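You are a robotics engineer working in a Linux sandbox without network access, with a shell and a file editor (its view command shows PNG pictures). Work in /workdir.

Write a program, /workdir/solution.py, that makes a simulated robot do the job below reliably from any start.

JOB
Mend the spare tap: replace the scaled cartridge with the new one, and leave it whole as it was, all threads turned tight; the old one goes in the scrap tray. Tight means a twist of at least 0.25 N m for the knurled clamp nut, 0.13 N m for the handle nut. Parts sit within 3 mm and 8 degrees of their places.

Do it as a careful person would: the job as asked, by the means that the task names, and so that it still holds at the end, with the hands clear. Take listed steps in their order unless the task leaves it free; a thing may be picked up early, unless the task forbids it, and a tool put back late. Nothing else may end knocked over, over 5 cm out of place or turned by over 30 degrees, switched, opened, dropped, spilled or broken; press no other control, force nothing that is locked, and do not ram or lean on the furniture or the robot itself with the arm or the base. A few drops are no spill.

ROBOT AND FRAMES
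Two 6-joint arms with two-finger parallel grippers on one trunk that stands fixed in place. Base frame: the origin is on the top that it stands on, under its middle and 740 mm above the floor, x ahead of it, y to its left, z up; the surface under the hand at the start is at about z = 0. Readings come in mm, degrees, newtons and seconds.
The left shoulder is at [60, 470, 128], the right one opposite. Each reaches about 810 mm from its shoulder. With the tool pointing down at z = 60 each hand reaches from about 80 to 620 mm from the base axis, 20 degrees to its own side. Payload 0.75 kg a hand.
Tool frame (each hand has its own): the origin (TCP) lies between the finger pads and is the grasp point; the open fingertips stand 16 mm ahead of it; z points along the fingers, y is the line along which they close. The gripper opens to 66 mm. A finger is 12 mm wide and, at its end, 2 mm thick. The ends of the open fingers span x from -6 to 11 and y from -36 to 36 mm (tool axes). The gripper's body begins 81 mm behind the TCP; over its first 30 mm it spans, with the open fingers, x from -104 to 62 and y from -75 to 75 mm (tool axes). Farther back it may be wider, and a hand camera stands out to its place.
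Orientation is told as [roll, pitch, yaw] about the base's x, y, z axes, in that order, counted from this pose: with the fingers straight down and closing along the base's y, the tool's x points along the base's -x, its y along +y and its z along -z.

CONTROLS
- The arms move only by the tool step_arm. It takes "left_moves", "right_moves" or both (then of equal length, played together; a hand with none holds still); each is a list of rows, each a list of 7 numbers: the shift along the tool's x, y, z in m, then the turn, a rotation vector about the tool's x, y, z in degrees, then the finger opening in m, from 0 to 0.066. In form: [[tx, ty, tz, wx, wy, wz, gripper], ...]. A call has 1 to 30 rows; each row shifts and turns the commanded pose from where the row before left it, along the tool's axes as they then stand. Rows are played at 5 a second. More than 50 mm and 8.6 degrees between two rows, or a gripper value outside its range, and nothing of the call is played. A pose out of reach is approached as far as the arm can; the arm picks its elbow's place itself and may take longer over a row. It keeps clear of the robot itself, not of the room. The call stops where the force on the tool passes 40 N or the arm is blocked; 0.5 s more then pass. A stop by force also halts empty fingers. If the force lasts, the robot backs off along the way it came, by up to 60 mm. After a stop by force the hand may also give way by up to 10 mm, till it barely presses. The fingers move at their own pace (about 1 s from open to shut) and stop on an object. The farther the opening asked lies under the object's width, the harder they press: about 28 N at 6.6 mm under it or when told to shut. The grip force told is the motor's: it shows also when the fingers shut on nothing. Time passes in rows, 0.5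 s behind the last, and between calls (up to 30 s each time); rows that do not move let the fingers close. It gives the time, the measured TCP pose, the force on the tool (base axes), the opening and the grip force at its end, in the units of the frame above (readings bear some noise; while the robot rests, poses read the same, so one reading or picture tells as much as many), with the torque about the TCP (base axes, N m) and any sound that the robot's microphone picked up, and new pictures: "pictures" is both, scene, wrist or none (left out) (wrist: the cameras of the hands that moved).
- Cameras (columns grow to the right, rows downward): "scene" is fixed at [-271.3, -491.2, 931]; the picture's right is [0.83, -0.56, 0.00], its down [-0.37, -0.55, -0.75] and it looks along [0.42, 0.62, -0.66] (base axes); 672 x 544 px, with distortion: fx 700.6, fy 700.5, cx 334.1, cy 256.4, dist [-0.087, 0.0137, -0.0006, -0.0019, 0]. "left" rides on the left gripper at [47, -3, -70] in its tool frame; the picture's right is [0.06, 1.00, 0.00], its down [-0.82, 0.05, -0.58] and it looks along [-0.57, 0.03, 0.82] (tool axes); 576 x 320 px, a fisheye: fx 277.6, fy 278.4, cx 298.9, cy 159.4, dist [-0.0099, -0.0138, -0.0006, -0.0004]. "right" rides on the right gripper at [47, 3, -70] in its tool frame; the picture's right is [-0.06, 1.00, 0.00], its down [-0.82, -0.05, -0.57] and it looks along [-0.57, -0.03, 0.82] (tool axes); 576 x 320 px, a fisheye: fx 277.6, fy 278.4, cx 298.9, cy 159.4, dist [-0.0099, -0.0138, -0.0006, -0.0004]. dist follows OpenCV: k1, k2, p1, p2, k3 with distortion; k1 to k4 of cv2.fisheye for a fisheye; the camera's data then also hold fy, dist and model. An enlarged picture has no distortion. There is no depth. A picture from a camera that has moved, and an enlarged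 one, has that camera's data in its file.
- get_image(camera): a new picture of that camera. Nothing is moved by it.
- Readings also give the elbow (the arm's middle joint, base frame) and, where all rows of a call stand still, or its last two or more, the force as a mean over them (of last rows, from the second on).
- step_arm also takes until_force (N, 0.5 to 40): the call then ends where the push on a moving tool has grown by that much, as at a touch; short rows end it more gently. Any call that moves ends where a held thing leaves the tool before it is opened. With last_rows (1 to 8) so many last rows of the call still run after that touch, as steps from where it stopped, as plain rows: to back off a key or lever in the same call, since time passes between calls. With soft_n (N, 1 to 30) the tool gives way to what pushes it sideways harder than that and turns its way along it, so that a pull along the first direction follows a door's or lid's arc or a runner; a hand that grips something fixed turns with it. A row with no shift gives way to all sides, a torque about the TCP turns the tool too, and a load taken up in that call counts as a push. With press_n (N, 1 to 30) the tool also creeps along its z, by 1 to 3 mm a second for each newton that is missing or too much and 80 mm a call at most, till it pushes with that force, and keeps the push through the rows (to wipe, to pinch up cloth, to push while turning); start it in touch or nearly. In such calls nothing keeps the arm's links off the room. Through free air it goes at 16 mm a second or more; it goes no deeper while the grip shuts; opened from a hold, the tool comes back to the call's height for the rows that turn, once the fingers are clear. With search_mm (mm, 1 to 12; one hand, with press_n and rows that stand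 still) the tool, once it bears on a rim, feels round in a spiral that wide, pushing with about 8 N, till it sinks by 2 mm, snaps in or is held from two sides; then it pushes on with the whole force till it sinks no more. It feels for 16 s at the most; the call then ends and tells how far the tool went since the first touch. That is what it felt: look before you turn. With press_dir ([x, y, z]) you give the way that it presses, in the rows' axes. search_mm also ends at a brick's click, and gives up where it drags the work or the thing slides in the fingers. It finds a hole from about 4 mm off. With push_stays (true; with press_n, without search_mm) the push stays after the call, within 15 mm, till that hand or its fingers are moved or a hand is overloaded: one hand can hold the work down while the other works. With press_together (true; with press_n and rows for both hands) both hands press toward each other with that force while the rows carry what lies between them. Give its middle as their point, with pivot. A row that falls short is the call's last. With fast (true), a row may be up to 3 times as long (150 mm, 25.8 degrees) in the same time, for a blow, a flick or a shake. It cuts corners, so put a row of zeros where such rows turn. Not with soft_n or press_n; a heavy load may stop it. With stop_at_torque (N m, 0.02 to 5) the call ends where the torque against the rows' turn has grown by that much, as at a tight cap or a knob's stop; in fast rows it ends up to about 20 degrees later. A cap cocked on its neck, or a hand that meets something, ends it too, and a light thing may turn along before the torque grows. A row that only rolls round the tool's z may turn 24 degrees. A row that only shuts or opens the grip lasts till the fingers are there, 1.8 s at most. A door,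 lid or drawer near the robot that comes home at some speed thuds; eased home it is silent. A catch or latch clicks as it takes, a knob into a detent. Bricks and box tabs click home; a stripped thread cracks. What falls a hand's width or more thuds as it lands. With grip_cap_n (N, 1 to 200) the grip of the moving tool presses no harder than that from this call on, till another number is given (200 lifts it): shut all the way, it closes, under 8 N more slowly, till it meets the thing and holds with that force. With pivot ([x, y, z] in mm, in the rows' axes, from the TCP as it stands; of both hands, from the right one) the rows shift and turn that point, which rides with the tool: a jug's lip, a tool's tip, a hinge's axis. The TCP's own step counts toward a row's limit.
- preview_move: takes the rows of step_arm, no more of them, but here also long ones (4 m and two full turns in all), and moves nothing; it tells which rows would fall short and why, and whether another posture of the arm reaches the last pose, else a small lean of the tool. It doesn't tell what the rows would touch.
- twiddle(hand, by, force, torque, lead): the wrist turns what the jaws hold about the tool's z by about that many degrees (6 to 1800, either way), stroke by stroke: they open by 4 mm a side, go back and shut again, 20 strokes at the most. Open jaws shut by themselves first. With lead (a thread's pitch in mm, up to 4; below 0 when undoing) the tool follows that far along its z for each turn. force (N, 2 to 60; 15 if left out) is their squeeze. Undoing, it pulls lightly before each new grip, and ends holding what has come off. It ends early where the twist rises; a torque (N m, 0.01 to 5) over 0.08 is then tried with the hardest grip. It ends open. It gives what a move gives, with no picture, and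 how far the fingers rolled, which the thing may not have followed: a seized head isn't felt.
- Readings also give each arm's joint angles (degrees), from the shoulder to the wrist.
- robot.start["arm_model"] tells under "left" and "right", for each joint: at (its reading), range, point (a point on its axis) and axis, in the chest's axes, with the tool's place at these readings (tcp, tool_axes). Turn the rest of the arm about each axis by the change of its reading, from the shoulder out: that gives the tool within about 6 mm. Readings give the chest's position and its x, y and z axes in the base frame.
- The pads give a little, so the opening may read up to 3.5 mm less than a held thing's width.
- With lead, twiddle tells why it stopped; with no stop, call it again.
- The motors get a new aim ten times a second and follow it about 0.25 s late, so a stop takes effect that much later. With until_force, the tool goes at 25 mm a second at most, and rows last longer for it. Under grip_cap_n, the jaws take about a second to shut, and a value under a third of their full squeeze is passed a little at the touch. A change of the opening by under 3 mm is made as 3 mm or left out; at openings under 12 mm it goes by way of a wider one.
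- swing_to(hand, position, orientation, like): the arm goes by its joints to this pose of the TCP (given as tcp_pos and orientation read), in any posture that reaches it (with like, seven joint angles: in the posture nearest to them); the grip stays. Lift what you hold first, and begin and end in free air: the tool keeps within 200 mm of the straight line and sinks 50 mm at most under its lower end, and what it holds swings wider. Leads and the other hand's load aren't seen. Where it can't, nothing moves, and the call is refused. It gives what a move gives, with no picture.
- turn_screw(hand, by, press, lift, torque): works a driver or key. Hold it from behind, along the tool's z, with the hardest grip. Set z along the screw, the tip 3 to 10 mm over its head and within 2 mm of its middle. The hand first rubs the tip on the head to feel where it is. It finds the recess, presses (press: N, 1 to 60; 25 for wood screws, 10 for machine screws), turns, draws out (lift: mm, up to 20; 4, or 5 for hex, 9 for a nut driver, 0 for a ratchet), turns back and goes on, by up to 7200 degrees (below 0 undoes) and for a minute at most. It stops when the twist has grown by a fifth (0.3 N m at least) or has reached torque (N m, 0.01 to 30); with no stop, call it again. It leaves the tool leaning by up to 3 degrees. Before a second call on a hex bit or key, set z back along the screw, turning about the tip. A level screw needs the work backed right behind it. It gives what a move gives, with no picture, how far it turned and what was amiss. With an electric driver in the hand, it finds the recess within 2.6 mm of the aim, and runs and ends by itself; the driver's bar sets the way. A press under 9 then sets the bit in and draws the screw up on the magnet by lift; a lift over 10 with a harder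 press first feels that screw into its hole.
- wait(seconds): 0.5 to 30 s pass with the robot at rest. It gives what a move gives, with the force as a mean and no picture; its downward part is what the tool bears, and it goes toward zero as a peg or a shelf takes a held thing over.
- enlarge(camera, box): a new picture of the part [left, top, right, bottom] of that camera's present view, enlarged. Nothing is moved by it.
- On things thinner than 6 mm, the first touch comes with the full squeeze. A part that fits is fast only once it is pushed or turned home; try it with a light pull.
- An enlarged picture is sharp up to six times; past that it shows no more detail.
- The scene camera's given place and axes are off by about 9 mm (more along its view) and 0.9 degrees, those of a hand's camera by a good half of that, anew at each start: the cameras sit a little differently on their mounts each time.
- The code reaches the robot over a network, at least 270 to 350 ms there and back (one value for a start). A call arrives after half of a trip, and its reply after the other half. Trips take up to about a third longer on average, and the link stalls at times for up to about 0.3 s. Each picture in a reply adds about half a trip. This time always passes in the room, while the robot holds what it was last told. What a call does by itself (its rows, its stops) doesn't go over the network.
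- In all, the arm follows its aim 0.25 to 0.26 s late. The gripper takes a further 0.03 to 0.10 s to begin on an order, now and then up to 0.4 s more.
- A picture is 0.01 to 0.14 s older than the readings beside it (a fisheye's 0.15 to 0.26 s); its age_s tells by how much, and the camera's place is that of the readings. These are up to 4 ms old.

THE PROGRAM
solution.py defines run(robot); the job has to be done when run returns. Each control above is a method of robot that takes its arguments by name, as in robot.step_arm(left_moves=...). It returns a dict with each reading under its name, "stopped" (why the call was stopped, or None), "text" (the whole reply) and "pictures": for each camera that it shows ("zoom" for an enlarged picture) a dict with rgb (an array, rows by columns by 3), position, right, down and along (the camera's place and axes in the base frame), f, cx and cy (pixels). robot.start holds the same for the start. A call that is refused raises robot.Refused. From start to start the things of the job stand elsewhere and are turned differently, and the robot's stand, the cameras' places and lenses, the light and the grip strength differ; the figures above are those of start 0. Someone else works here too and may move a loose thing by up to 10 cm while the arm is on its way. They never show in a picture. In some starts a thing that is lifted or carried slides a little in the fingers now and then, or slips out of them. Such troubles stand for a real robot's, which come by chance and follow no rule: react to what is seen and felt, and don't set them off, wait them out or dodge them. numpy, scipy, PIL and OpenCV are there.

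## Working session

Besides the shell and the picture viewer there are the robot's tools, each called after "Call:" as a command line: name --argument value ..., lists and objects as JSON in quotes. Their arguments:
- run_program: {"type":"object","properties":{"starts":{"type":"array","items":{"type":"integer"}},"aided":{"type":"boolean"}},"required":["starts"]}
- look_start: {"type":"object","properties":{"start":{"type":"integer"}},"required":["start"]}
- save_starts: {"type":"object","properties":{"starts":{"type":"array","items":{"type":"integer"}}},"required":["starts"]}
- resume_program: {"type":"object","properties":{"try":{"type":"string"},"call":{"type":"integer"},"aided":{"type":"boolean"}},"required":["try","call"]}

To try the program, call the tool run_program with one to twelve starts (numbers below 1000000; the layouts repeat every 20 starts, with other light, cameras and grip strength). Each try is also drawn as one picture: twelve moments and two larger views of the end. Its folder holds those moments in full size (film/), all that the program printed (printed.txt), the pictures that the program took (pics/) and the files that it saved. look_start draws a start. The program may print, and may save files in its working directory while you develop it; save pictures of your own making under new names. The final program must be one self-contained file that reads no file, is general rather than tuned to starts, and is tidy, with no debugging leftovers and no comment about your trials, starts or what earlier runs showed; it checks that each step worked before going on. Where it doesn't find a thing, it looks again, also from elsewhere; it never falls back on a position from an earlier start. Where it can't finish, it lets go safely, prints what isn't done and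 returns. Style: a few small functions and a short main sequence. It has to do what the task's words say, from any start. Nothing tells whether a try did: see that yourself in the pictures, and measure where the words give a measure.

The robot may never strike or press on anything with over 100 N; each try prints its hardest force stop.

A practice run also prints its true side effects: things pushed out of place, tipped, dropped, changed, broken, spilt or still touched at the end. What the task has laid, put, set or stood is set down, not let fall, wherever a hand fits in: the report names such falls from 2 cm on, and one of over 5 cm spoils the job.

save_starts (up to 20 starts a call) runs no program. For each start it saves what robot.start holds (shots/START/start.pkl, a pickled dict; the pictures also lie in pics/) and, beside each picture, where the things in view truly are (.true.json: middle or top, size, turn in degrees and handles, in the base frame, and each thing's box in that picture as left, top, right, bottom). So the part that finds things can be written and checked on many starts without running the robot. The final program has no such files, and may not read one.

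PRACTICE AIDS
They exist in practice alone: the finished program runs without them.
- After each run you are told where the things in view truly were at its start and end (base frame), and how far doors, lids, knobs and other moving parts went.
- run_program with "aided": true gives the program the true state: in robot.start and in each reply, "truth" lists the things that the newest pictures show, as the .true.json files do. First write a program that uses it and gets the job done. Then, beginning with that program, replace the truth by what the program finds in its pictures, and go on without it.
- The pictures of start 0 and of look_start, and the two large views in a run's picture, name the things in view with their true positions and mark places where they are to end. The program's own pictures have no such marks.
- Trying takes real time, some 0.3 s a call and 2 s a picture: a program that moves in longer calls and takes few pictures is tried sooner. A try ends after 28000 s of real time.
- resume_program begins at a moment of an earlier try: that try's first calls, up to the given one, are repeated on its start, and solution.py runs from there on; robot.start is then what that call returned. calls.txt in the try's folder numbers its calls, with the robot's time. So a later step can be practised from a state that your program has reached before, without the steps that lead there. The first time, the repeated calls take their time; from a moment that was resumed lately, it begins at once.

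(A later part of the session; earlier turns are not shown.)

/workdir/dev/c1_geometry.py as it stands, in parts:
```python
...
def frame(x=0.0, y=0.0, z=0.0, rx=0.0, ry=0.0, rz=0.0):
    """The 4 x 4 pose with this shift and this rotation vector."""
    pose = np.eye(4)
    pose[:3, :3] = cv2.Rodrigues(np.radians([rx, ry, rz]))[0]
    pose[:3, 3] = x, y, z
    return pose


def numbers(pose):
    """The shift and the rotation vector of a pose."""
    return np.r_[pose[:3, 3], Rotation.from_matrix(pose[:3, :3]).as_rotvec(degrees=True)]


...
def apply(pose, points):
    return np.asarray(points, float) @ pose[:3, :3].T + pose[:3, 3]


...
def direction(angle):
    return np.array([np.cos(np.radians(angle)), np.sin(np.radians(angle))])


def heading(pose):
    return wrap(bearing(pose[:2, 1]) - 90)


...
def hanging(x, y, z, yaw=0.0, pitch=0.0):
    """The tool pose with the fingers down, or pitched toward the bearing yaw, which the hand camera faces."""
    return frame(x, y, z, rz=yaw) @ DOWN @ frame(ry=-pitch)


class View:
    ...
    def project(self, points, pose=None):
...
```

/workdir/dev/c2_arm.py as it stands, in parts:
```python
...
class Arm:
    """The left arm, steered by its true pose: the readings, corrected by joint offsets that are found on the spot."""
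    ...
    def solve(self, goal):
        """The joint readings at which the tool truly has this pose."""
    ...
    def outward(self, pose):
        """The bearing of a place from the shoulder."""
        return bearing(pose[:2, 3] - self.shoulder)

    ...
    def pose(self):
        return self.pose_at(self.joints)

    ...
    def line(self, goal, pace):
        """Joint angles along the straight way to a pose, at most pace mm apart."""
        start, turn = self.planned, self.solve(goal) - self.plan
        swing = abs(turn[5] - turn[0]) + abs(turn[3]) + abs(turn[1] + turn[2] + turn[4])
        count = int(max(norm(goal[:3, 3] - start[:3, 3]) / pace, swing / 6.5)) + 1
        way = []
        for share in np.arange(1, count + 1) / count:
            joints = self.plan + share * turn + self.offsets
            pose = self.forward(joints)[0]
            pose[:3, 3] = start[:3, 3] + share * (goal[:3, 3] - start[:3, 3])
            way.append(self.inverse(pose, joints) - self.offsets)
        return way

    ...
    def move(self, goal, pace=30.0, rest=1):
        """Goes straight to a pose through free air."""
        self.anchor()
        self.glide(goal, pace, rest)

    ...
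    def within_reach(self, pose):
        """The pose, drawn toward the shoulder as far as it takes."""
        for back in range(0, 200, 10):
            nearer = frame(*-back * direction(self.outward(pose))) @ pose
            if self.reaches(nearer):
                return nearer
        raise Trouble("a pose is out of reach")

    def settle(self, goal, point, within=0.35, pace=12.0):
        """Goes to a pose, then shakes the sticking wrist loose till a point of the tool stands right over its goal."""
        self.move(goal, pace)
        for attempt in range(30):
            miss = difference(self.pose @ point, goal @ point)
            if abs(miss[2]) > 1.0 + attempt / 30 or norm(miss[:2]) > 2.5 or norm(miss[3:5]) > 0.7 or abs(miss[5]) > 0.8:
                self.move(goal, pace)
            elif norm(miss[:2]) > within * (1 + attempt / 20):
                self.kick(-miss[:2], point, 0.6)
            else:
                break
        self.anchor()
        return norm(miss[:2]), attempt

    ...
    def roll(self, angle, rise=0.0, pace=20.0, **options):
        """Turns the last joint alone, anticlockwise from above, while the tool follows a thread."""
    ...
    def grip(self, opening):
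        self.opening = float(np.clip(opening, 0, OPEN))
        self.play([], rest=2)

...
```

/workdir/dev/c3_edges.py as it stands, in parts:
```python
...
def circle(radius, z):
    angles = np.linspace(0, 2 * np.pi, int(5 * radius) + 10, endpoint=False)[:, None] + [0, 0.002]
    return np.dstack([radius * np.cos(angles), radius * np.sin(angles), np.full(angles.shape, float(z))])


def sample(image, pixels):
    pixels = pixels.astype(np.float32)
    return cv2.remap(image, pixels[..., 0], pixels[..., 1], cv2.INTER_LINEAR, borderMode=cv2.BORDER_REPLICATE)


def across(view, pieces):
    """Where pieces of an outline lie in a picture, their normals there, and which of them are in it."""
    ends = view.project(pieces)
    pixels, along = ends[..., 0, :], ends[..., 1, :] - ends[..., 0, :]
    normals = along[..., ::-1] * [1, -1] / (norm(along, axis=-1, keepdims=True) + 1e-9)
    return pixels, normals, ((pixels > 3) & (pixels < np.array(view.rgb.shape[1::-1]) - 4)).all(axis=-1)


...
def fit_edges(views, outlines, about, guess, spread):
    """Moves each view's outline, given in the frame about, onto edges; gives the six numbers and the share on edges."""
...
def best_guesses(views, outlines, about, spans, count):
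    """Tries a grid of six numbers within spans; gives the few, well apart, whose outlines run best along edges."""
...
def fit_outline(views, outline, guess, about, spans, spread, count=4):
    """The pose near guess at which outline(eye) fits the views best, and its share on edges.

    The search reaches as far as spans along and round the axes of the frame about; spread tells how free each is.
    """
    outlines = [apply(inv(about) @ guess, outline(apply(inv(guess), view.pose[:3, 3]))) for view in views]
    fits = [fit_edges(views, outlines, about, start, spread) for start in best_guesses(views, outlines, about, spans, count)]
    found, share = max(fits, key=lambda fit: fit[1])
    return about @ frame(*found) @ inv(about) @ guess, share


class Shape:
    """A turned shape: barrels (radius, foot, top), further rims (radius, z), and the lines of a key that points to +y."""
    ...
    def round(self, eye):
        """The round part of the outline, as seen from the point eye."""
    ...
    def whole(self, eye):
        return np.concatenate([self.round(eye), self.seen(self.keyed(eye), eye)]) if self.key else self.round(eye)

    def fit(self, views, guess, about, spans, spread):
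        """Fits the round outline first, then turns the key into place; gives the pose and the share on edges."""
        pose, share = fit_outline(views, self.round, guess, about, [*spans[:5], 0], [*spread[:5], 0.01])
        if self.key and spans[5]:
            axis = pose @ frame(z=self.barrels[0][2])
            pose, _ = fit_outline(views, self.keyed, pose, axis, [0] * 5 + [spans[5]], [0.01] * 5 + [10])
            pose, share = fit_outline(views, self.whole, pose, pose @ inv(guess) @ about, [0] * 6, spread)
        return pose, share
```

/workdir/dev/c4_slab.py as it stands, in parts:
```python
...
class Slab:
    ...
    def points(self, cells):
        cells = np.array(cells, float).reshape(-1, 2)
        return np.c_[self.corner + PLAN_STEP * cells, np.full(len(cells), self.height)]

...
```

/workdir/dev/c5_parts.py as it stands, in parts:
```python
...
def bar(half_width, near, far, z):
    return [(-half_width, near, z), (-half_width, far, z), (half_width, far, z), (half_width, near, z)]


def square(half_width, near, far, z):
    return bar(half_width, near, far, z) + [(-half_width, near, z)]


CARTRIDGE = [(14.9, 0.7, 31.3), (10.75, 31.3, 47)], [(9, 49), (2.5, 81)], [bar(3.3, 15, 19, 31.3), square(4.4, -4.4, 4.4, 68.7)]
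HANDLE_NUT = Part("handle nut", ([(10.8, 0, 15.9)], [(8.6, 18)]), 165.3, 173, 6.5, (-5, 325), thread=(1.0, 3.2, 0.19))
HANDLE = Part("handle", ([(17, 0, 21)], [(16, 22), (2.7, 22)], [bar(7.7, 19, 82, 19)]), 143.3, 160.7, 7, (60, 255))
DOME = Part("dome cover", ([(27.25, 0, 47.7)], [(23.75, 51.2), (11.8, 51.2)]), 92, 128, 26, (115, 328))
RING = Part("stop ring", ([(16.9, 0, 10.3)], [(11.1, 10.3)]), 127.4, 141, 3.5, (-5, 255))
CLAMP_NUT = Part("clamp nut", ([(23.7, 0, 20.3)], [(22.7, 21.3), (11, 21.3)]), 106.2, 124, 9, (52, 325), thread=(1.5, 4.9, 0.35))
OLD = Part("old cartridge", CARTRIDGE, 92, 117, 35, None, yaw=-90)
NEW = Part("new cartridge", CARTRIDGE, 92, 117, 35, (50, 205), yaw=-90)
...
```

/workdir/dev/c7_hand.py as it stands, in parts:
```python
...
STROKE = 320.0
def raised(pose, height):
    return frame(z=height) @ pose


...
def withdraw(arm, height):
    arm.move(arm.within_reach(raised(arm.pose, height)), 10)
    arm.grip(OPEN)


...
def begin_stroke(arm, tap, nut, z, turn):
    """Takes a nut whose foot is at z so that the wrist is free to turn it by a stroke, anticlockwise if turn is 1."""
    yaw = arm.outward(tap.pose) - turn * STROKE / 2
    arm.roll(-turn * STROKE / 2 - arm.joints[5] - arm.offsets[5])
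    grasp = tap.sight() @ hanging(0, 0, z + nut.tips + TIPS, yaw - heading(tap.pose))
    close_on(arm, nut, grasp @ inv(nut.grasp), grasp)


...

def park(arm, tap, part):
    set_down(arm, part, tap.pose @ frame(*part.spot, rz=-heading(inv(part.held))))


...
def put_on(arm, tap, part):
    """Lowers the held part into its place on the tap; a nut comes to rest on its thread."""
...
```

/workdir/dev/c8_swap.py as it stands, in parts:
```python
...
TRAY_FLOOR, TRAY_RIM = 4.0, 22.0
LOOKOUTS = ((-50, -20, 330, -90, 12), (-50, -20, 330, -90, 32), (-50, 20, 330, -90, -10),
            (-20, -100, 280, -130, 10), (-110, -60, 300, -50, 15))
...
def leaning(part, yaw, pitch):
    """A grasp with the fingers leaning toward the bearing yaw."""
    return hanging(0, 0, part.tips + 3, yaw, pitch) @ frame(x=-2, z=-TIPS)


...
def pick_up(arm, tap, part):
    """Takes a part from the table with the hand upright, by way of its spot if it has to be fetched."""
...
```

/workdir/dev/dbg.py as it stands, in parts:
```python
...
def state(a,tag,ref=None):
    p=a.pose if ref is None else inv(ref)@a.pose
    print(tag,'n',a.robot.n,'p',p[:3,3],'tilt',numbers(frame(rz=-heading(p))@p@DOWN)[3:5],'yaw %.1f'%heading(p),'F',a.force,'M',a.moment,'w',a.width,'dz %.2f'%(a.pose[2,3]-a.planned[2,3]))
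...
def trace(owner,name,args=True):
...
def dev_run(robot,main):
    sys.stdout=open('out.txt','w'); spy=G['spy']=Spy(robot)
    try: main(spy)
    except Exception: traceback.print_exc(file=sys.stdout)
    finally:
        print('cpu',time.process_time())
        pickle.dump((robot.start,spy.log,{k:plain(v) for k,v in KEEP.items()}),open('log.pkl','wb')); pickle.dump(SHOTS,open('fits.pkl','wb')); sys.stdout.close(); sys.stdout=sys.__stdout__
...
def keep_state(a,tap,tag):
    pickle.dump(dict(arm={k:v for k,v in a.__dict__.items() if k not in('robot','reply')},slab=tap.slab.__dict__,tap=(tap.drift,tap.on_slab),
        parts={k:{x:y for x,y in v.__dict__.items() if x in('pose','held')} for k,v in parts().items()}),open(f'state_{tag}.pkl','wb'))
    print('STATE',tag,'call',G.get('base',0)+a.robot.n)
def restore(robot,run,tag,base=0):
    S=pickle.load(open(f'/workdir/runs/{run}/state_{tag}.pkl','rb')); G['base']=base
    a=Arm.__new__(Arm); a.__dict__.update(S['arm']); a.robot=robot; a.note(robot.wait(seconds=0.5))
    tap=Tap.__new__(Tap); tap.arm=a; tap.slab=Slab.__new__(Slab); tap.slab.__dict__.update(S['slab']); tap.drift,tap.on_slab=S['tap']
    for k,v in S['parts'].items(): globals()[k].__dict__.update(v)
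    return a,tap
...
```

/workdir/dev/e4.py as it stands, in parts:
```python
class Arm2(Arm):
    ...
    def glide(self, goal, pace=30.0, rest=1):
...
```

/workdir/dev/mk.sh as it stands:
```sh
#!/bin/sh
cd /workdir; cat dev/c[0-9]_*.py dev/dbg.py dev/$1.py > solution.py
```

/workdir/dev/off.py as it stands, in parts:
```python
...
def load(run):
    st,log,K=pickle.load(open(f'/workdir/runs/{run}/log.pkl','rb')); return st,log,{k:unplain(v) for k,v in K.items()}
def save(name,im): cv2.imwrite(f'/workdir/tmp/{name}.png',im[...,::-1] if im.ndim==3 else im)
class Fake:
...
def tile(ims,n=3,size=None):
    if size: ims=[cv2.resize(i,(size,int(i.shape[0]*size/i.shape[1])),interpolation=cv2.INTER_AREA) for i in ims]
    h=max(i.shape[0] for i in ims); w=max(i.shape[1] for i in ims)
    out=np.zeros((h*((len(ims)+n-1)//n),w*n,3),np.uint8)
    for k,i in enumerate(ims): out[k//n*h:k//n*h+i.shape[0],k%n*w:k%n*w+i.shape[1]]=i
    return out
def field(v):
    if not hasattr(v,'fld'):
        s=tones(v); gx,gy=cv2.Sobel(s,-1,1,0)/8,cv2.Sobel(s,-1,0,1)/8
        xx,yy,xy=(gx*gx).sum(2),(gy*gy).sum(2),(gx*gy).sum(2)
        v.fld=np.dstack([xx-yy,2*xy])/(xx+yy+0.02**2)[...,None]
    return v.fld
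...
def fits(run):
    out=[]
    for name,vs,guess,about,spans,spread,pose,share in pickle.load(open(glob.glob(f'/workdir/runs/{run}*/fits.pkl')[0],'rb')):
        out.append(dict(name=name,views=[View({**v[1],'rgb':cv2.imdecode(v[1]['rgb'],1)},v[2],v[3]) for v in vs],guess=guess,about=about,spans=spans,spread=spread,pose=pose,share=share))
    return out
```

View /workdir/tmp/a.png

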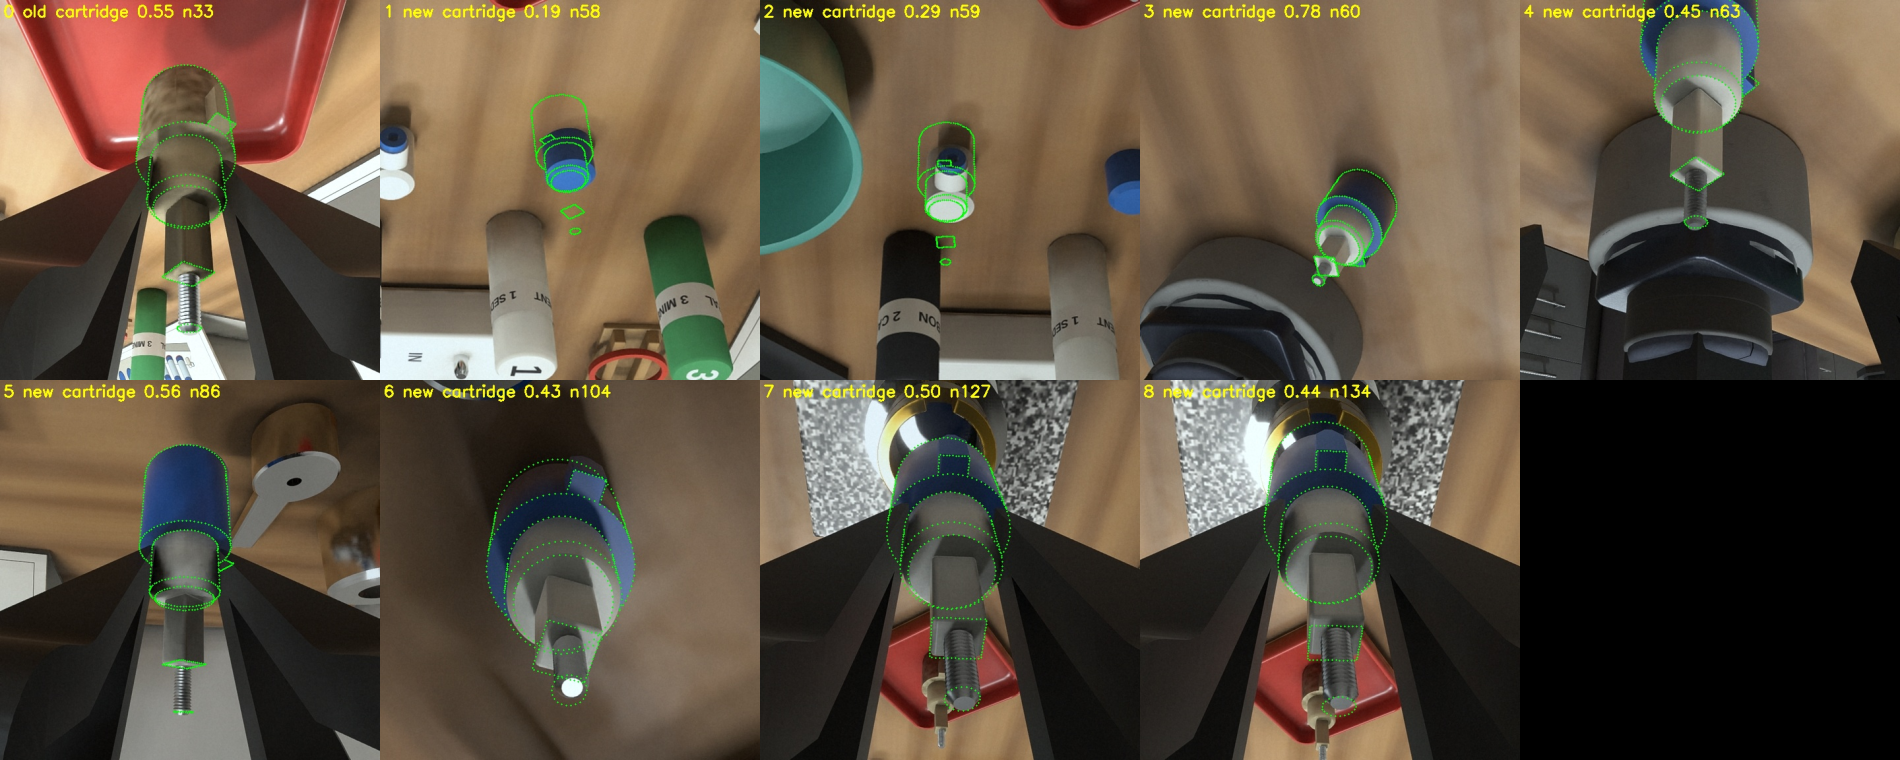

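```bash
cd /workdir; cat > tmp/t5.py <<'E'
exec(open('/workdir/dev/off.py').read())
for run in ('020_start0','020_start7','024_start0'):
    st,log,K=load(run)
    E=[(r['left_elbow'][1],i+1,np.round(r['left_tcp_pos']),np.round(r['left_elbow']),np.round(r['left_joint angles'])) for i,(n,k,r) in enumerate(log) if n=='step_arm']
    for e in sorted(E,key=lambda e:-e[0])[:4]: print(run,*e[1:])
for i in range(79,85):
    r=log[i][2]; print(i+1,r['left_tcp_pos'],r['left_orientation'],r['left_elbow'],r['left_joint angles'])
F=fits('024')
ims=[np.clip((F[k]['views'][0].rgb/255.)**0.6*255,0,255).astype(np.uint8) for k in (5,6,8)]
save('a',tile(ims,3))
E
rm -f tmp/a.png; python3 tmp/t5.py
```

```text
020_start0 3 [216. 271. 270.] [ 31. 507. 430.] [ 52. -20.   0. 102.   0.  97.  -0.]
020_start0 1 [236. 272. 270.] [ 39. 493. 432.] [ 48. -17.   0. 100.   0.  98.  -1.]
020_start0 141 [392. 529.  49.] [156. 489. 418.] [-11.   7.   0. 117.   2.  58. -12.]
020_start0 142 [390. 528.  49.] [156. 489. 418.] [-11.   7.   0. 117.   2.  58. -12.]
020_start7 1 [236. 270. 270.] [ 39. 494. 432.] [ 49. -17.   0. 100.   0.  97.  -0.]
020_start7 149 [435. 482. 227.] [122. 472. 427.] [-2.  1.  0. 90. -1. 86.  2.]
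020_start7 159 [434. 480.  38.] [178. 472. 410.] [ -1.  12.   0. 114.  -2.  52.   3.]
020_start7 150 [437. 482.  75.] [161. 472. 417.] [ -1.   8.   0. 110.  -1.  58.   2.]
024_start0 83 [285. 375. 226.] [-75. 541. 393.] [ 28. -41.   0. 130.  -7.  63.  13.]
024_start0 84 [312. 412. 225.] [-77. 523. 396.] [ 21. -40.   0. 131. -12.  58.  25.]
024_start0 101 [313. 412. 226.] [-74. 506. 400.] [ 15. -38.   0. 128.  -4.  60.  10.]
024_start0 85 [320. 418.  81.] [-18. 499. 422.] [ 21. -27.   0. 152. -29.  26.  46.]
80 [77.9, 77.8, 57.4] [-1.7, -37.2, -137.0] [95.2, 369.2, 414.1] [70.7, 9.3, 0.0, 121.9, 51.0, 46.5, -102.5]
81 [79.1, 80.3, 81.8] [-2.7, -36.4, -136.8] [91.1, 382.9, 420.2] [70.5, 6.4, 0.0, 119.8, 46.4, 50.7, -96.6]
82 [75.5, 83.8, 232.2] [-2.9, -35.9, -137.2] [71.3, 437.1, 432.0] [71.0, -4.7, 0.0, 102.0, 35.5, 73.1, -74.9]
83 [284.9, 375.3, 226.5] [0.2, -29.4, -15.9] [-75.0, 541.0, 393.0] [27.7, -41.2, 0.0, 129.7, -6.7, 62.7, 13.4]
84 [311.8, 412.0, 225.4] [-1.2, -33.1, 0.6] [-77.0, 523.1, 395.9] [21.0, -40.0, 0.0, 130.6, -12.3, 58.4, 24.8]
85 [320.5, 417.5, 81.4] [0.5, -33.4, 1.5] [-18.2, 499.1, 422.2] [20.8, -27.0, 0.0, 152.4, -29.3, 26.3, 45.6]
```

View /workdir/tmp/a.png

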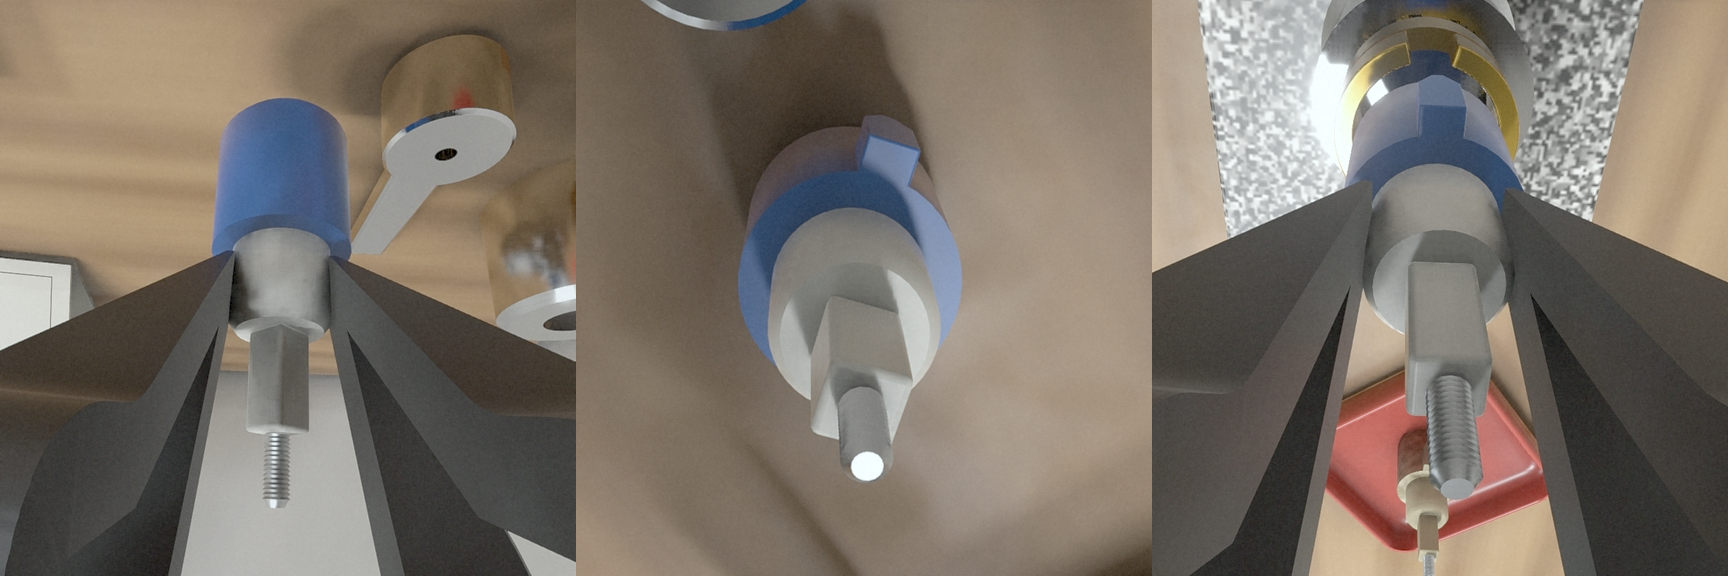

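```bash
cd /workdir; python3 - <<'E'
s=open('dev/c2_arm.py').read()
s=s.replace('''        """Joint angles along the straight way to a pose, at most pace mm apart."""
        start, turn = self.planned, self.solve(goal) - self.plan
''','''        """Joint angles along the way to a pose, about pace mm apart; it bends round the shoulder, to keep the elbow in."""
        start, turn = self.planned, self.solve(goal) - self.plan
        ends = np.array([[norm(pose[:2, 3] - self.shoulder), self.outward(pose), pose[2, 3]] for pose in (start, goal)])
''').replace('''            pose[:3, 3] = start[:3, 3] + share * (goal[:3, 3] - start[:3, 3])
''','''            radius, angle, z = ends[0] + share * (ends[1] - ends[0])
            pose[:3, 3] = *self.shoulder + radius * direction(angle), z
''').replace("Goes straight to a pose","Goes to a pose")
open('dev/c2_arm.py','w').write(s)
E
cat > tmp/t6.py <<'E'
exec(open('/workdir/dev/off.py').read())
st,log,K=load('020_start0'); a=Arm(Fake(st))
def elbow(q):
    chain=np.eye(4)
    for p,ax,an in list(zip(a.points,a.axes,q-a.home))[:2]:
        t=frame(0,0,0,*ax*an); t[:3,3]=p-t[:3,:3]@p; chain=chain@t
    return apply(chain,a.points[2])
def ey(p):
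    try: return int(elbow(a.solve(p))[1])
    except Trouble: return None
for pitch in (-10,12,32):
    print(pitch,[ey(hanging(x,y,z,-90,pitch)) for x,y,z in ((220,133,330),(260,120,330),(260,90,310),(260,70,300),(240,60,300))])
for tx,ty in ((270,153),(270,203),(320,153),(320,203)):
    T=frame(tx,ty); m=np.array([tx,ty+20.])
    print(tx,ty,'cal',[ey(a.within_reach(hanging(*m-direction(yaw)*(40+np.tan(np.radians(pitch))*(h-60)),h,yaw,pitch))) for yaw,h,pitch in ((0, 290, 0), (50, 245, -12), (100, 285, 8), (75, 240, 0), (20, 240, 10),(-20, 250, -15), (-60, 290, -5), (-100, 245, 0), (-130, 270, -12))])
    print('   park',[ey(T@hanging(*p.spot,225)) for p in (HANDLE_NUT,HANDLE,DOME,RING,CLAMP_NUT,NEW)],'lean',ey(T@frame(*NEW.spot,170)@leaning(NEW,-90,35)),'old',[ey(T@frame(z=170)@leaning(OLD,-60,p)) for p in (20,30,45)])
for place in ((280, 220), (280, 400), (280, 40), (430, 220), (130, 150),(320,190)):
    place=np.array(place,float); yaw=a.outward(frame(*place)); print(place,ey(a.within_reach(hanging(*place-direction(yaw)*(0.33*270-22),270,yaw))))
E
python3 tmp/t6.py
cat > tmp/t7.py <<'E'
exec(open('/workdir/dev/off.py').read())
import json
# wall position from the scene pictures is not known; print the room's things for a hint
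for s in range(20):
    T={t['name']:t for t in json.load(open(f'/workdir/shots/{s}/pics/000_scene.true.json'))['things']}
    print(s,T['dome cover']['centre'][:2] if 'dome cover' in T else None,end='; ')
E
python3 tmp/t7.py; rm -f tmp/a.png; python3 - <<'E'
import cv2,numpy as np
ims=[cv2.resize(cv2.imread(f'/workdir/shots/{s}/pics/000_scene.png'),None,fx=.7,fy=.7,interpolation=cv2.INTER_AREA) for s in (0,7,11,1,2,3)]
cv2.imwrite('/workdir/tmp/a.png',np.vstack([np.hstack(ims[:3]),np.hstack(ims[3:])]))
E
```

```text
-10 [None, None, None, None, None]
12 [424, 397, 377, 362, 359]
32 [479, 452, 435, 421, 421]
270 153 cal [428, 428, 319, 391, 421, 379, 414, 441, 398]
   park [466, 475, 470, 494, 468, 476] lean 468 old [462, 489, 521]
270 203 cal [465, 456, 367, 430, 466, 413, 449, 469, 438]
   park [446, 471, 475, 475, 463, 477] lean 463 old [493, 517, 543]
320 153 cal [408, 407, 307, 373, 406, 360, 393, 420, 380]
   park [468, 465, 472, 478, 470, 459] lean 470 old [440, 464, 491]
320 203 cal [442, 434, 347, 410, 447, 393, 426, 446, 418]
   park [461, 469, 482, 472, 473, 466] lean 473 old [467, 487, 507]
[280. 220.] 493
[280. 400.] 509
[280.  40.] 361
[430. 220.] 423
[130. 150.] 506
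[320. 190.] 457
0 [270.0, 202.0]; 1 [270.0, 152.0]; 2 [320.0, 202.0]; 3 [270.0, 152.0]; 4 [270.0, 152.0]; 5 [270.0, 202.0]; 6 [270.0, 152.0]; 7 [320.0, 152.0]; 8 [270.0, 202.0]; 9 [320.0, 202.0]; 10 [320.0, 202.0]; 11 [320.0, 152.0]; 12 [270.0, 152.0]; 13 [270.0, 152.0]; 14 [270.0, 202.0]; 15 [270.0, 152.0]; 16 [270.0, 202.0]; 17 [270.0, 152.0]; 18 [270.0, 152.0]; 19 [270.0, 152.0]; 
```

View /workdir/tmp/a.png

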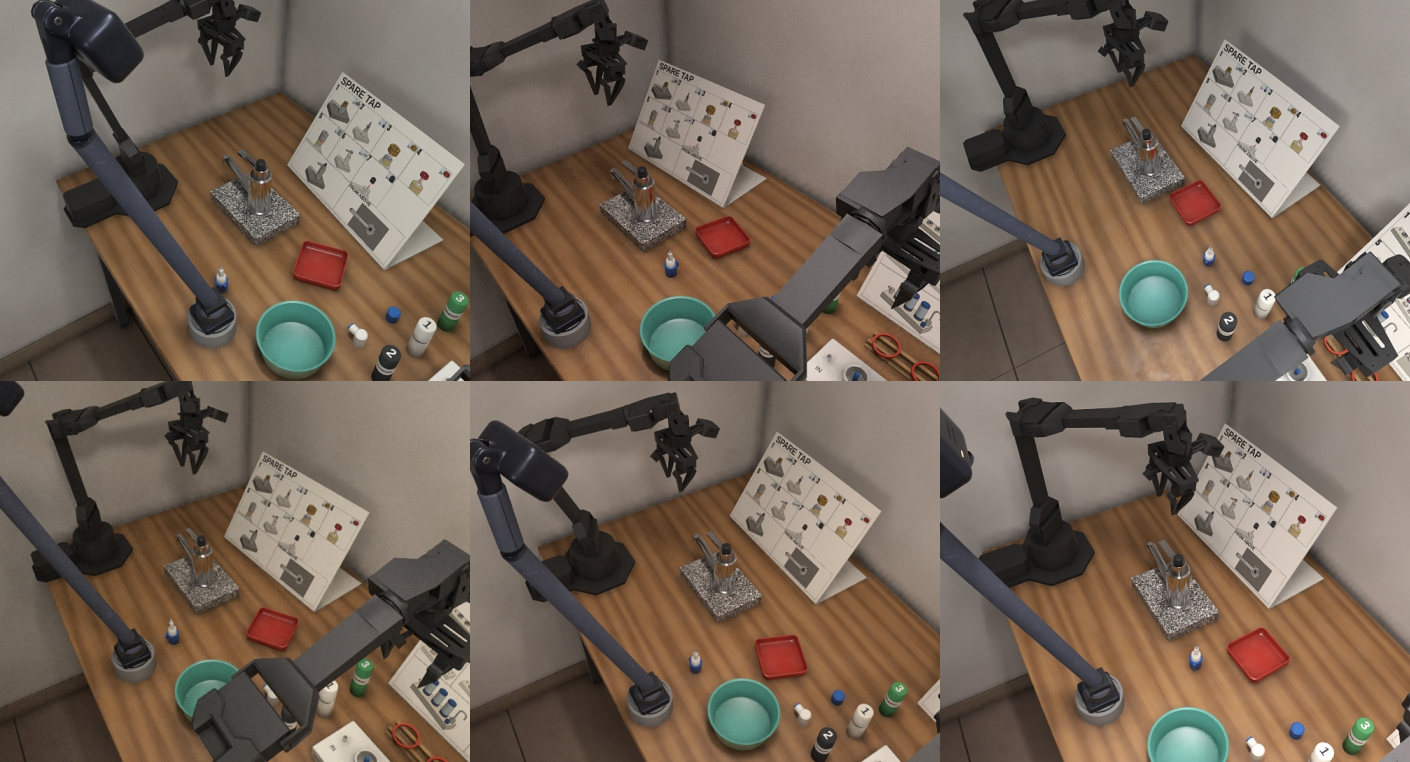

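```bash
cd /workdir; cat > tmp/t8.py <<'E'
exec(open('/workdir/dev/off.py').read())
F=fits('024')+fits('022')
D=dict(rb=14.9,zb0=0.7,zb=31.3,rn=10.75,zn=47,rt=9,zt=49,hs=4.4,zs=68.7,rs=2.5,zu=79.5,ru=1.6,ze=81,hl=3.3,rl=19,zl=4)
def make(D):
    g=lambda *k:[D[x] for x in k]
    key=[bar(D['hl'],15,D['rl'],D['zb']),square(D['hs'],-D['hs'],D['hs'],D['zs'])]
    key+=[[(sx*D['hs'],sy*D['hs'],D['zt']),(sx*D['hs'],sy*D['hs'],D['zs'])] for sx in (-1,1) for sy in (-1,1)]
    key+=[[(sx*D['hl'],D['rl'],D['zl']),(sx*D['hl'],D['rl'],D['zb'])] for sx in (-1,1)]
    return Shape([g('rb','zb0','zb'),g('rn','zb','zn'),[D['hs']-0.3,D['zt'],D['zs']],g('rs','zs','zu')],[g('rt','zt'),g('ru','ze')],key)
use=[0,3,4,5,6,7,8,9]
P={k:F[k]['pose'] for k in use}; P[8]=F[8]['guess']
def score(S):
    tot=0
    for k in use:
        v=F[k]['views'][0]; pcs=apply(P[k],S.whole(apply(inv(P[k]),v.pose[:3,3])))
        p,n,ins=across(v,pcs); d=np.c_[n[:,0]**2-n[:,1]**2,2*n[:,0]*n[:,1]]
        tot+=np.mean((sample(field(v),p[None])[0]*d).sum(1)*ins)
    return tot/len(use)
for it in range(3):
    S=make(D)
    for k in use:
        f=F[k]; P[k],s=fit_outline(f['views'],S.whole,P[k],P[k]@frame(z=40),[1,1,1,2.5,2.5,0] if it==0 else [0]*6,[2,2,2,3,3,3]); print('%.2f'%s,end=' ')
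    for n in D:
        if n=='zl': continue
        vals=D[n]+np.arange(-6,7)*(0.1 if n[0]!='z' else 0.2); sc=[score(make({**D,n:v})) for v in vals]; D[n]=round(float(vals[np.argmax(sc)]),2)
    print(D,score(make(D)))
S=make(D)
def ov(k):
    v=F[k]['views'][0]; im=np.clip((v.rgb/255.)**0.6*255,0,255).astype(np.uint8)
    for p in v.project(apply(P[k],S.whole(apply(inv(P[k]),v.pose[:3,3])))[:,0]): cv2.circle(im,tuple(int(round(c)) for c in p),1,(0,255,0),-1)
    return im
save('a',tile([ov(k) for k in (5,6,8)],3))
for k in (7,8): print(numbers(inv(F[k]['about'])@P[k]))
E
rm -f tmp/a.png; python3 tmp/t8.py
```

```text
0.49 0.65 0.45 0.50 0.38 0.54 0.52 0.54 {'rb': 14.9, 'zb0': 0.9, 'zb': 31.3, 'rn': 10.55, 'zn': 47.0, 'rt': 9.0, 'zt': 49.4, 'hs': 4.3, 'zs': 68.7, 'rs': 2.5, 'zu': 80.7, 'ru': 1.5, 'ze': 80.2, 'hl': 3.4, 'rl': 19.2, 'zl': 4} 0.5449131780471932
0.54 0.73 0.54 0.58 0.58 0.59 0.57 0.57 {'rb': 14.8, 'zb0': 1.1, 'zb': 31.1, 'rn': 10.45, 'zn': 47.4, 'rt': 9.0, 'zt': 49.4, 'hs': 4.3, 'zs': 68.7, 'rs': 2.5, 'zu': 80.7, 'ru': 1.0, 'ze': 80.2, 'hl': 3.4, 'rl': 19.0, 'zl': 4} 0.5694495307778801
0.52 0.73 0.52 0.58 0.60 0.59 0.58 0.57 {'rb': 14.8, 'zb0': 1.3, 'zb': 31.1, 'rn': 10.45, 'zn': 47.4, 'rt': 9.0, 'zt': 49.4, 'hs': 4.3, 'zs': 68.7, 'rs': 2.5, 'zu': 80.7, 'ru': 1.1, 'ze': 80.2, 'hl': 3.4, 'rl': 19.0, 'zl': 4} 0.5761008033202107
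[ -1.2    0.3   37.5  126.38 126.91   1.92]
[ -1.25   0.39  37.29 126.13 126.78   1.97]
```

View /workdir/tmp/a.png

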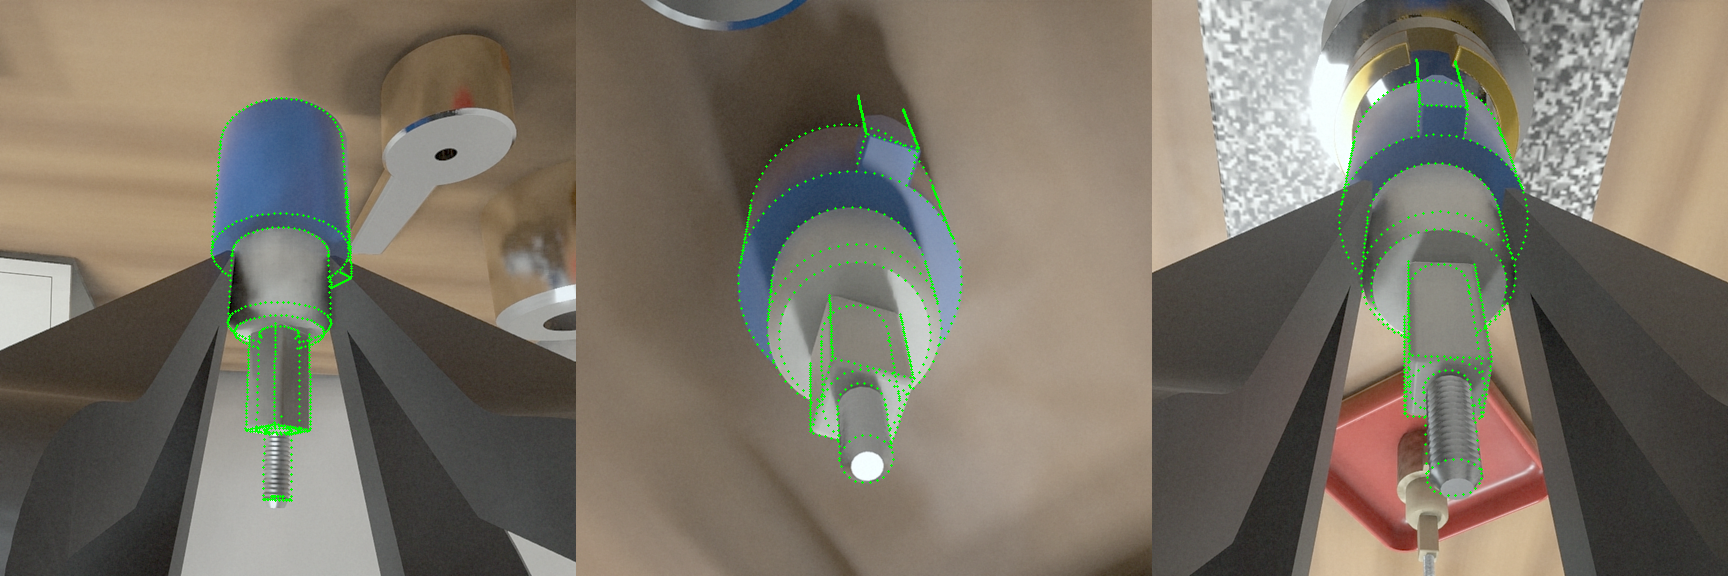

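```bash
cd /workdir; sed -i "s/zu=79.5,ru=1.6,ze=81,hl=3.3,rl=19,zl=4/zu=80,ru=1.4,ze=82,hl=3.4,rl=19,zl=21/; s/,\[D\['hs'\]-0.3,D\['zt'\],D\['zs'\]\]//; s/rn=10.75,zn=47,rt=9,zt=49,hs=4.4/rn=10.5,zn=47.4,rt=9,zt=49.4,hs=4.3/" tmp/t8.py; rm -f tmp/a.png; python3 tmp/t8.py
```

```text
0.59 0.79 0.57 0.53 0.69 0.61 0.62 0.56 {'rb': 14.8, 'zb0': 1.5, 'zb': 31.1, 'rn': 10.4, 'zn': 47.6, 'rt': 9.0, 'zt': 49.4, 'hs': 4.2, 'zs': 68.7, 'rs': 2.5, 'zu': 80.8, 'ru': 1.4, 'ze': 82.0, 'hl': 3.4, 'rl': 19.0, 'zl': 21} 0.6039231299024439
0.63 0.80 0.57 0.61 0.67 0.53 0.54 0.62 {'rb': 14.8, 'zb0': 1.5, 'zb': 31.1, 'rn': 10.4, 'zn': 47.4, 'rt': 9.0, 'zt': 49.4, 'hs': 4.2, 'zs': 68.7, 'rs': 2.5, 'zu': 80.8, 'ru': 1.4, 'ze': 82.0, 'hl': 3.4, 'rl': 18.9, 'zl': 21} 0.6159275410706729
0.63 0.79 0.58 0.61 0.69 0.55 0.54 0.62 {'rb': 14.8, 'zb0': 1.5, 'zb': 31.1, 'rn': 10.4, 'zn': 47.4, 'rt': 8.9, 'zt': 49.4, 'hs': 4.2, 'zs': 68.7, 'rs': 2.5, 'zu': 80.8, 'ru': 1.4, 'ze': 82.0, 'hl': 3.4, 'rl': 18.9, 'zl': 21} 0.6150211866538342
[ -1.15   0.26  37.24 126.32 126.94   2.15]
[ -1.22   0.33  37.38 126.21 126.92   2.08]
```

View /workdir/tmp/a.png

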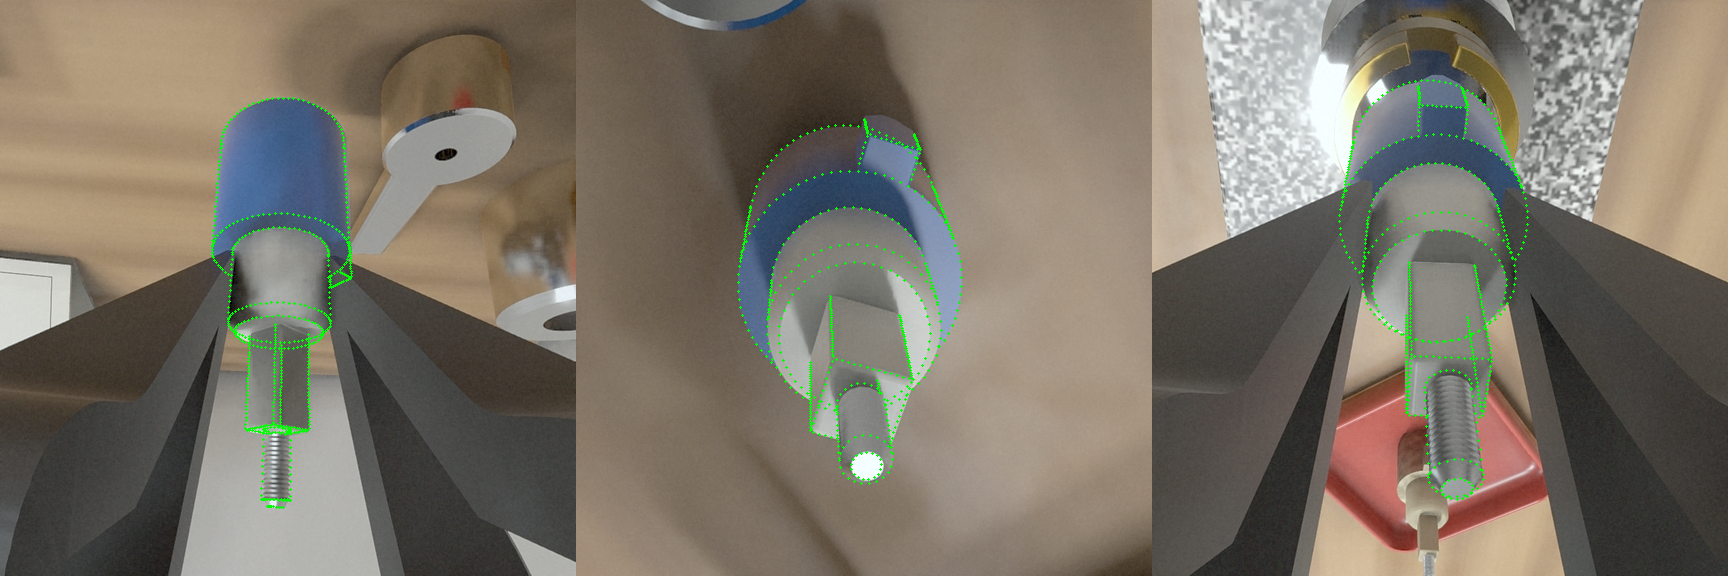

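```bash
cd /workdir; python3 - <<'E'
s=open('dev/c5_parts.py').read()
a=s.index('CARTRIDGE ='); b=s.index('HANDLE_NUT =')
s=s[:a]+'''LUG = [bar(3.4, 15, 19, 31.1)] + [[(x, 19, 21), (x, 19, 31.1)] for x in (-3.4, 3.4)]
STEM = [square(4.2, -4.2, 4.2, 68.7)] + [[(x, y, 49.4), (x, y, 68.7)] for x in (-4.2, 4.2) for y in (-4.2, 4.2)]
CARTRIDGE = [(14.8, 1.2, 31.1), (10.4, 31.1, 47.4), (2.5, 68.7, 80.8)], [(9, 49.4), (1.4, 82)], LUG + STEM
'''+s[b:]
s=s.replace("165.3, 173, 6.5","165.3, 174, 6.5")
open('dev/c5_parts.py','w').write(s)
s=open('dev/c3_edges.py').read()
s=s.replace('''    fits = [fit_edges(views, outlines, about, start, spread) for start in best_guesses(views, outlines, about, spans, count)]
    found, share = max(fits, key=lambda fit: fit[1])
''','''    starts = [np.zeros(6)] + (best_guesses(views, outlines, about, spans, count) if any(spans) else [])
    fits = [fit_edges(views, outlines, about, start, spread) for start in starts]
    found, share = max(fits, key=lambda fit: fit[1] + 0.03 * (fit is fits[0]))
''').replace('''        """Fits the round outline first, then turns the key into place; gives the pose and the share on edges."""
        pose, share = fit_outline(views, self.round, guess, about, [*spans[:5], 0], [*spread[:5], 0.01])
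''','''        """Fits the body first, then turns the key into place; gives the pose and the share on edges."""
        body = self.round if spans[5] > 20 else self.whole
        pose, share = fit_outline(views, body, guess, about, [*spans[:5], 0], [*spread[:5], 0.01])
''')
open('dev/c3_edges.py','w').write(s)
s=open('dev/c8_swap.py').read()
s=s.replace("(-50, 20, 330, -90, -10)","(-80, 40, 280, -90, 0)")
s=s.replace("        park(arm, tap, part)\n","        park(arm, tap, part, -90)\n")
open('dev/c8_swap.py','w').write(s)
s=open('dev/c7_hand.py').read()
s=s.replace("def park(arm, tap, part):","def park(arm, tap, part, yaw=0):").replace("rz=-heading(inv(part.held))","rz=yaw - heading(inv(part.held))")
s+='''

def screw_on(arm, tap, nut):
    """Turns a nut that rests on its thread till it is tight."""
    pitch, length, tight = nut.thread
    z = nut.seat + length
    for stroke in range(8):
        begin_stroke(arm, tap, nut, z, -1)
        arm.glide(raised(arm.planned, -1.0))
        state(arm, 'gripped', tap.pose)
        for k in range(8):
            free = arm.roll(-STROKE / 8, -pitch * STROKE / 360 / 8, pace=10, stop_at_torque=0.08)
            state(arm, 'rolled', tap.pose)
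            if not free:
                break
        if not free:
            break
        z = max(nut.seat, z - pitch * STROKE / 360)
        arm.grip(nut.width + 10)
'''
open('dev/c7_hand.py','w').write(s)
E
cat > tmp/refit.py <<'E'
exec(open('/workdir/dev/off.py').read())
byname={v.name:v for v in list(globals().values()) if isinstance(v,Part)}
for run in sys.argv[1:]:
    for k,f in enumerate(fits(run)):
        if f['name']=='tap': continue
        p,s=byname[f['name']].fit(f['views'],f['guess'],f['about'],f['spans'],f['spread'])
        print(run,k,f['name'],'off',numbers(inv(f['about'])@p@inv(f['guess'])@f['about']),'%.2f'%s,'was',numbers(inv(f['about'])@f['pose']@inv(f['guess'])@f['about']),'%.2f'%f['share'])
E
python3 tmp/refit.py 024 020_start7
cat > dev/e3.py <<'E'
def main(robot):
    a,tap=restore(robot,'024_start0','scrap',307)
    for n in ('close_on','inspect','loosen','sink','set_down','take_off','find_tray','locate','pick_up','put_on','enter'): trace(globals(),n)
    trace(Tap,'sight'); trace(Arm,'settle')
    pick_up(a,tap,NEW); keep_state(a,tap,'picked')
    put_on(a,tap,NEW); withdraw(a,60); keep_state(a,tap,'in')
    pick_up(a,tap,CLAMP_NUT); put_on(a,tap,CLAMP_NUT); keep_state(a,tap,'nut on')
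    screw_on(a,tap,CLAMP_NUT); keep_state(a,tap,'snug')
    for k in range(12):
        a.roll(-3); state(a,'more',tap.pose)
        if abs(a.moment[2])>0.33: break
def run(robot): dev_run(robot,main)
E
sh dev/mk.sh e3
```

```text
024 0 old cartridge off [ 0.23  0.49 -0.72  0.24 -2.64  0.17] 0.63 was [ 0.34  0.34 -1.04  0.05 -3.56 -0.05] 0.55
024 1 new cartridge off [ -4.38  20.78   0.02  -0.    -0.   170.64] 0.17 was [-3.09 19.38 -0.02  0.   -0.   41.49] 0.19
024 2 new cartridge off [-1.79 -3.36 -0.04  0.    0.   23.71] 0.26 was [-1.58 -4.18 -0.12  0.    0.    5.64] 0.29
024 3 new cartridge off [ -2.93  -3.83   0.62   0.02  -0.06 -95.36] 0.76 was [ -3.24  -4.23  -0.05  -0.02   0.04 178.91] 0.78
024 4 new cartridge off [  3.04   0.94   0.29   0.03   0.18 -94.76] 0.58 was [ 3.65  1.64 -0.46  0.05 -0.01  5.54] 0.45
024 5 new cartridge off [-0.3   0.44 -0.76 -2.07 -2.49 -2.56] 0.61 was [-0.12  0.5  -1.33 -3.69 -3.9  -5.58] 0.56
024 6 new cartridge off [ -1.39  -0.02  -0.39  -0.13   0.35 -13.08] 0.53 was [ -1.43  -0.19  -0.12   0.02   0.11 -13.89] 0.43
024 7 new cartridge off [-0.03  0.46 -0.88  0.24 -1.82  0.29] 0.54 was [-0.31  0.42 -0.75  0.17 -1.72 -0.14] 0.50
024 8 new cartridge off [0.16 0.07 0.19 0.09 0.09 0.42] 0.55 was [-0.69  0.12  2.13  0.46  5.49 -0.06] 0.44
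020_start7 2 handle nut off [-0.29  0.29  1.89 -0.03  1.03 -0.  ] 0.52 was [-0.29  0.29  1.89 -0.03  1.03 -0.  ] 0.52
020_start7 3 handle off [-0.52  0.36  1.04  0.1   2.87  0.22] 0.75 was [-0.53  0.35  1.07  0.09  2.88  1.06] 0.75
020_start7 4 dome cover off [-0.39  0.35 -0.23  0.21 -0.4  -0.  ] 0.88 was [-0.39  0.36 -0.22  0.21 -0.41 -0.  ] 0.88
```

Call:
resume_program --try "024_start0" --call 307

```text
start 0: the program ran to its end; ended at 944 s after 204 calls; force stops 0; side effects: tp nut is still touched; picture: runs/025_start0/film.png
truly, at the start (base frame, mm): new cartridge middle [69.0, 69.0, 41.0], turned -1.0 degrees; tap handle middle [270.0, 237.0, 154.0], turned -180.0 degrees; dome cover middle [270.0, 202.0, 117.0], turned 180.0 degrees; handle nut middle [270.0, 203.0, 174.0], turned -180.0 degrees; scrap top [287.0, -13.0, 4.0], turned 125.0 degrees; water filter base middle [270.0, -518.0, 34.0], turned -90.0 degrees; housing seal middle [405.0, -427.0, 19.0], turned -90.0 degrees; housing seal middle [405.0, -517.0, 19.0], turned -90.0 degrees; sediment cartridge middle [305.0, -282.0, 50.0], turned -90.0 degrees; seal rest middle [405.0, -517.0, 8.0], turned -90.0 degrees; carbon cartridge middle [205.0, -282.0, 50.0], turned -90.0 degrees; mineral cartridge middle [405.0, -282.0, 50.0], turned -90.0 degrees; housing seal middle [405.0, -607.0, 19.0], turned -90.0 degrees; spare tap body middle [270.0, 243.0, 58.0], turned 180.0 degrees; leaflet middle [576.0, -517.0, 133.0], turned -90.0 degrees; flow knob middle [325.0, -203.0, 13.0], turned -90.0 degrees
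truly, at the end (base frame, mm): new cartridge middle [270.0, 205.0, 132.0], turned -177.0 degrees; stop ring middle [271.0, 458.0, 5.0], turned 90.0 degrees; tap handle middle [370.0, 458.0, 9.0], turned 91.0 degrees; knurled clamp nut middle [270.0, 203.0, 116.0], turned -16.0 degrees; dome cover middle [388.0, 529.0, 25.0], turned 90.0 degrees; handle nut middle [269.0, 528.0, 9.0], turned -90.0 degrees; scaled cartridge middle [286.0, -10.0, 45.0], turned 177.0 degrees; scrap top [288.0, -14.0, 4.0], turned 125.0 degrees; spare tap body middle [270.0, 243.0, 58.0], turned 180.0 degrees; scrap tray middle [288.0, -14.0, 11.0], turned 125.0 degrees; leaflet middle [524.0, 92.0, 133.0], turned -97.0 degrees; water filter base middle [270.0, -518.0, 34.0], turned -90.0 degrees; housing seal middle [405.0, -427.0, 19.0], turned -90.0 degrees; housing seal middle [405.0, -517.0, 19.0], turned -90.0 degrees; sediment cartridge middle [305.0, -282.0, 50.0], turned -90.0 degrees; seal rest middle [405.0, -517.0, 8.0], turned -90.0 degrees
```

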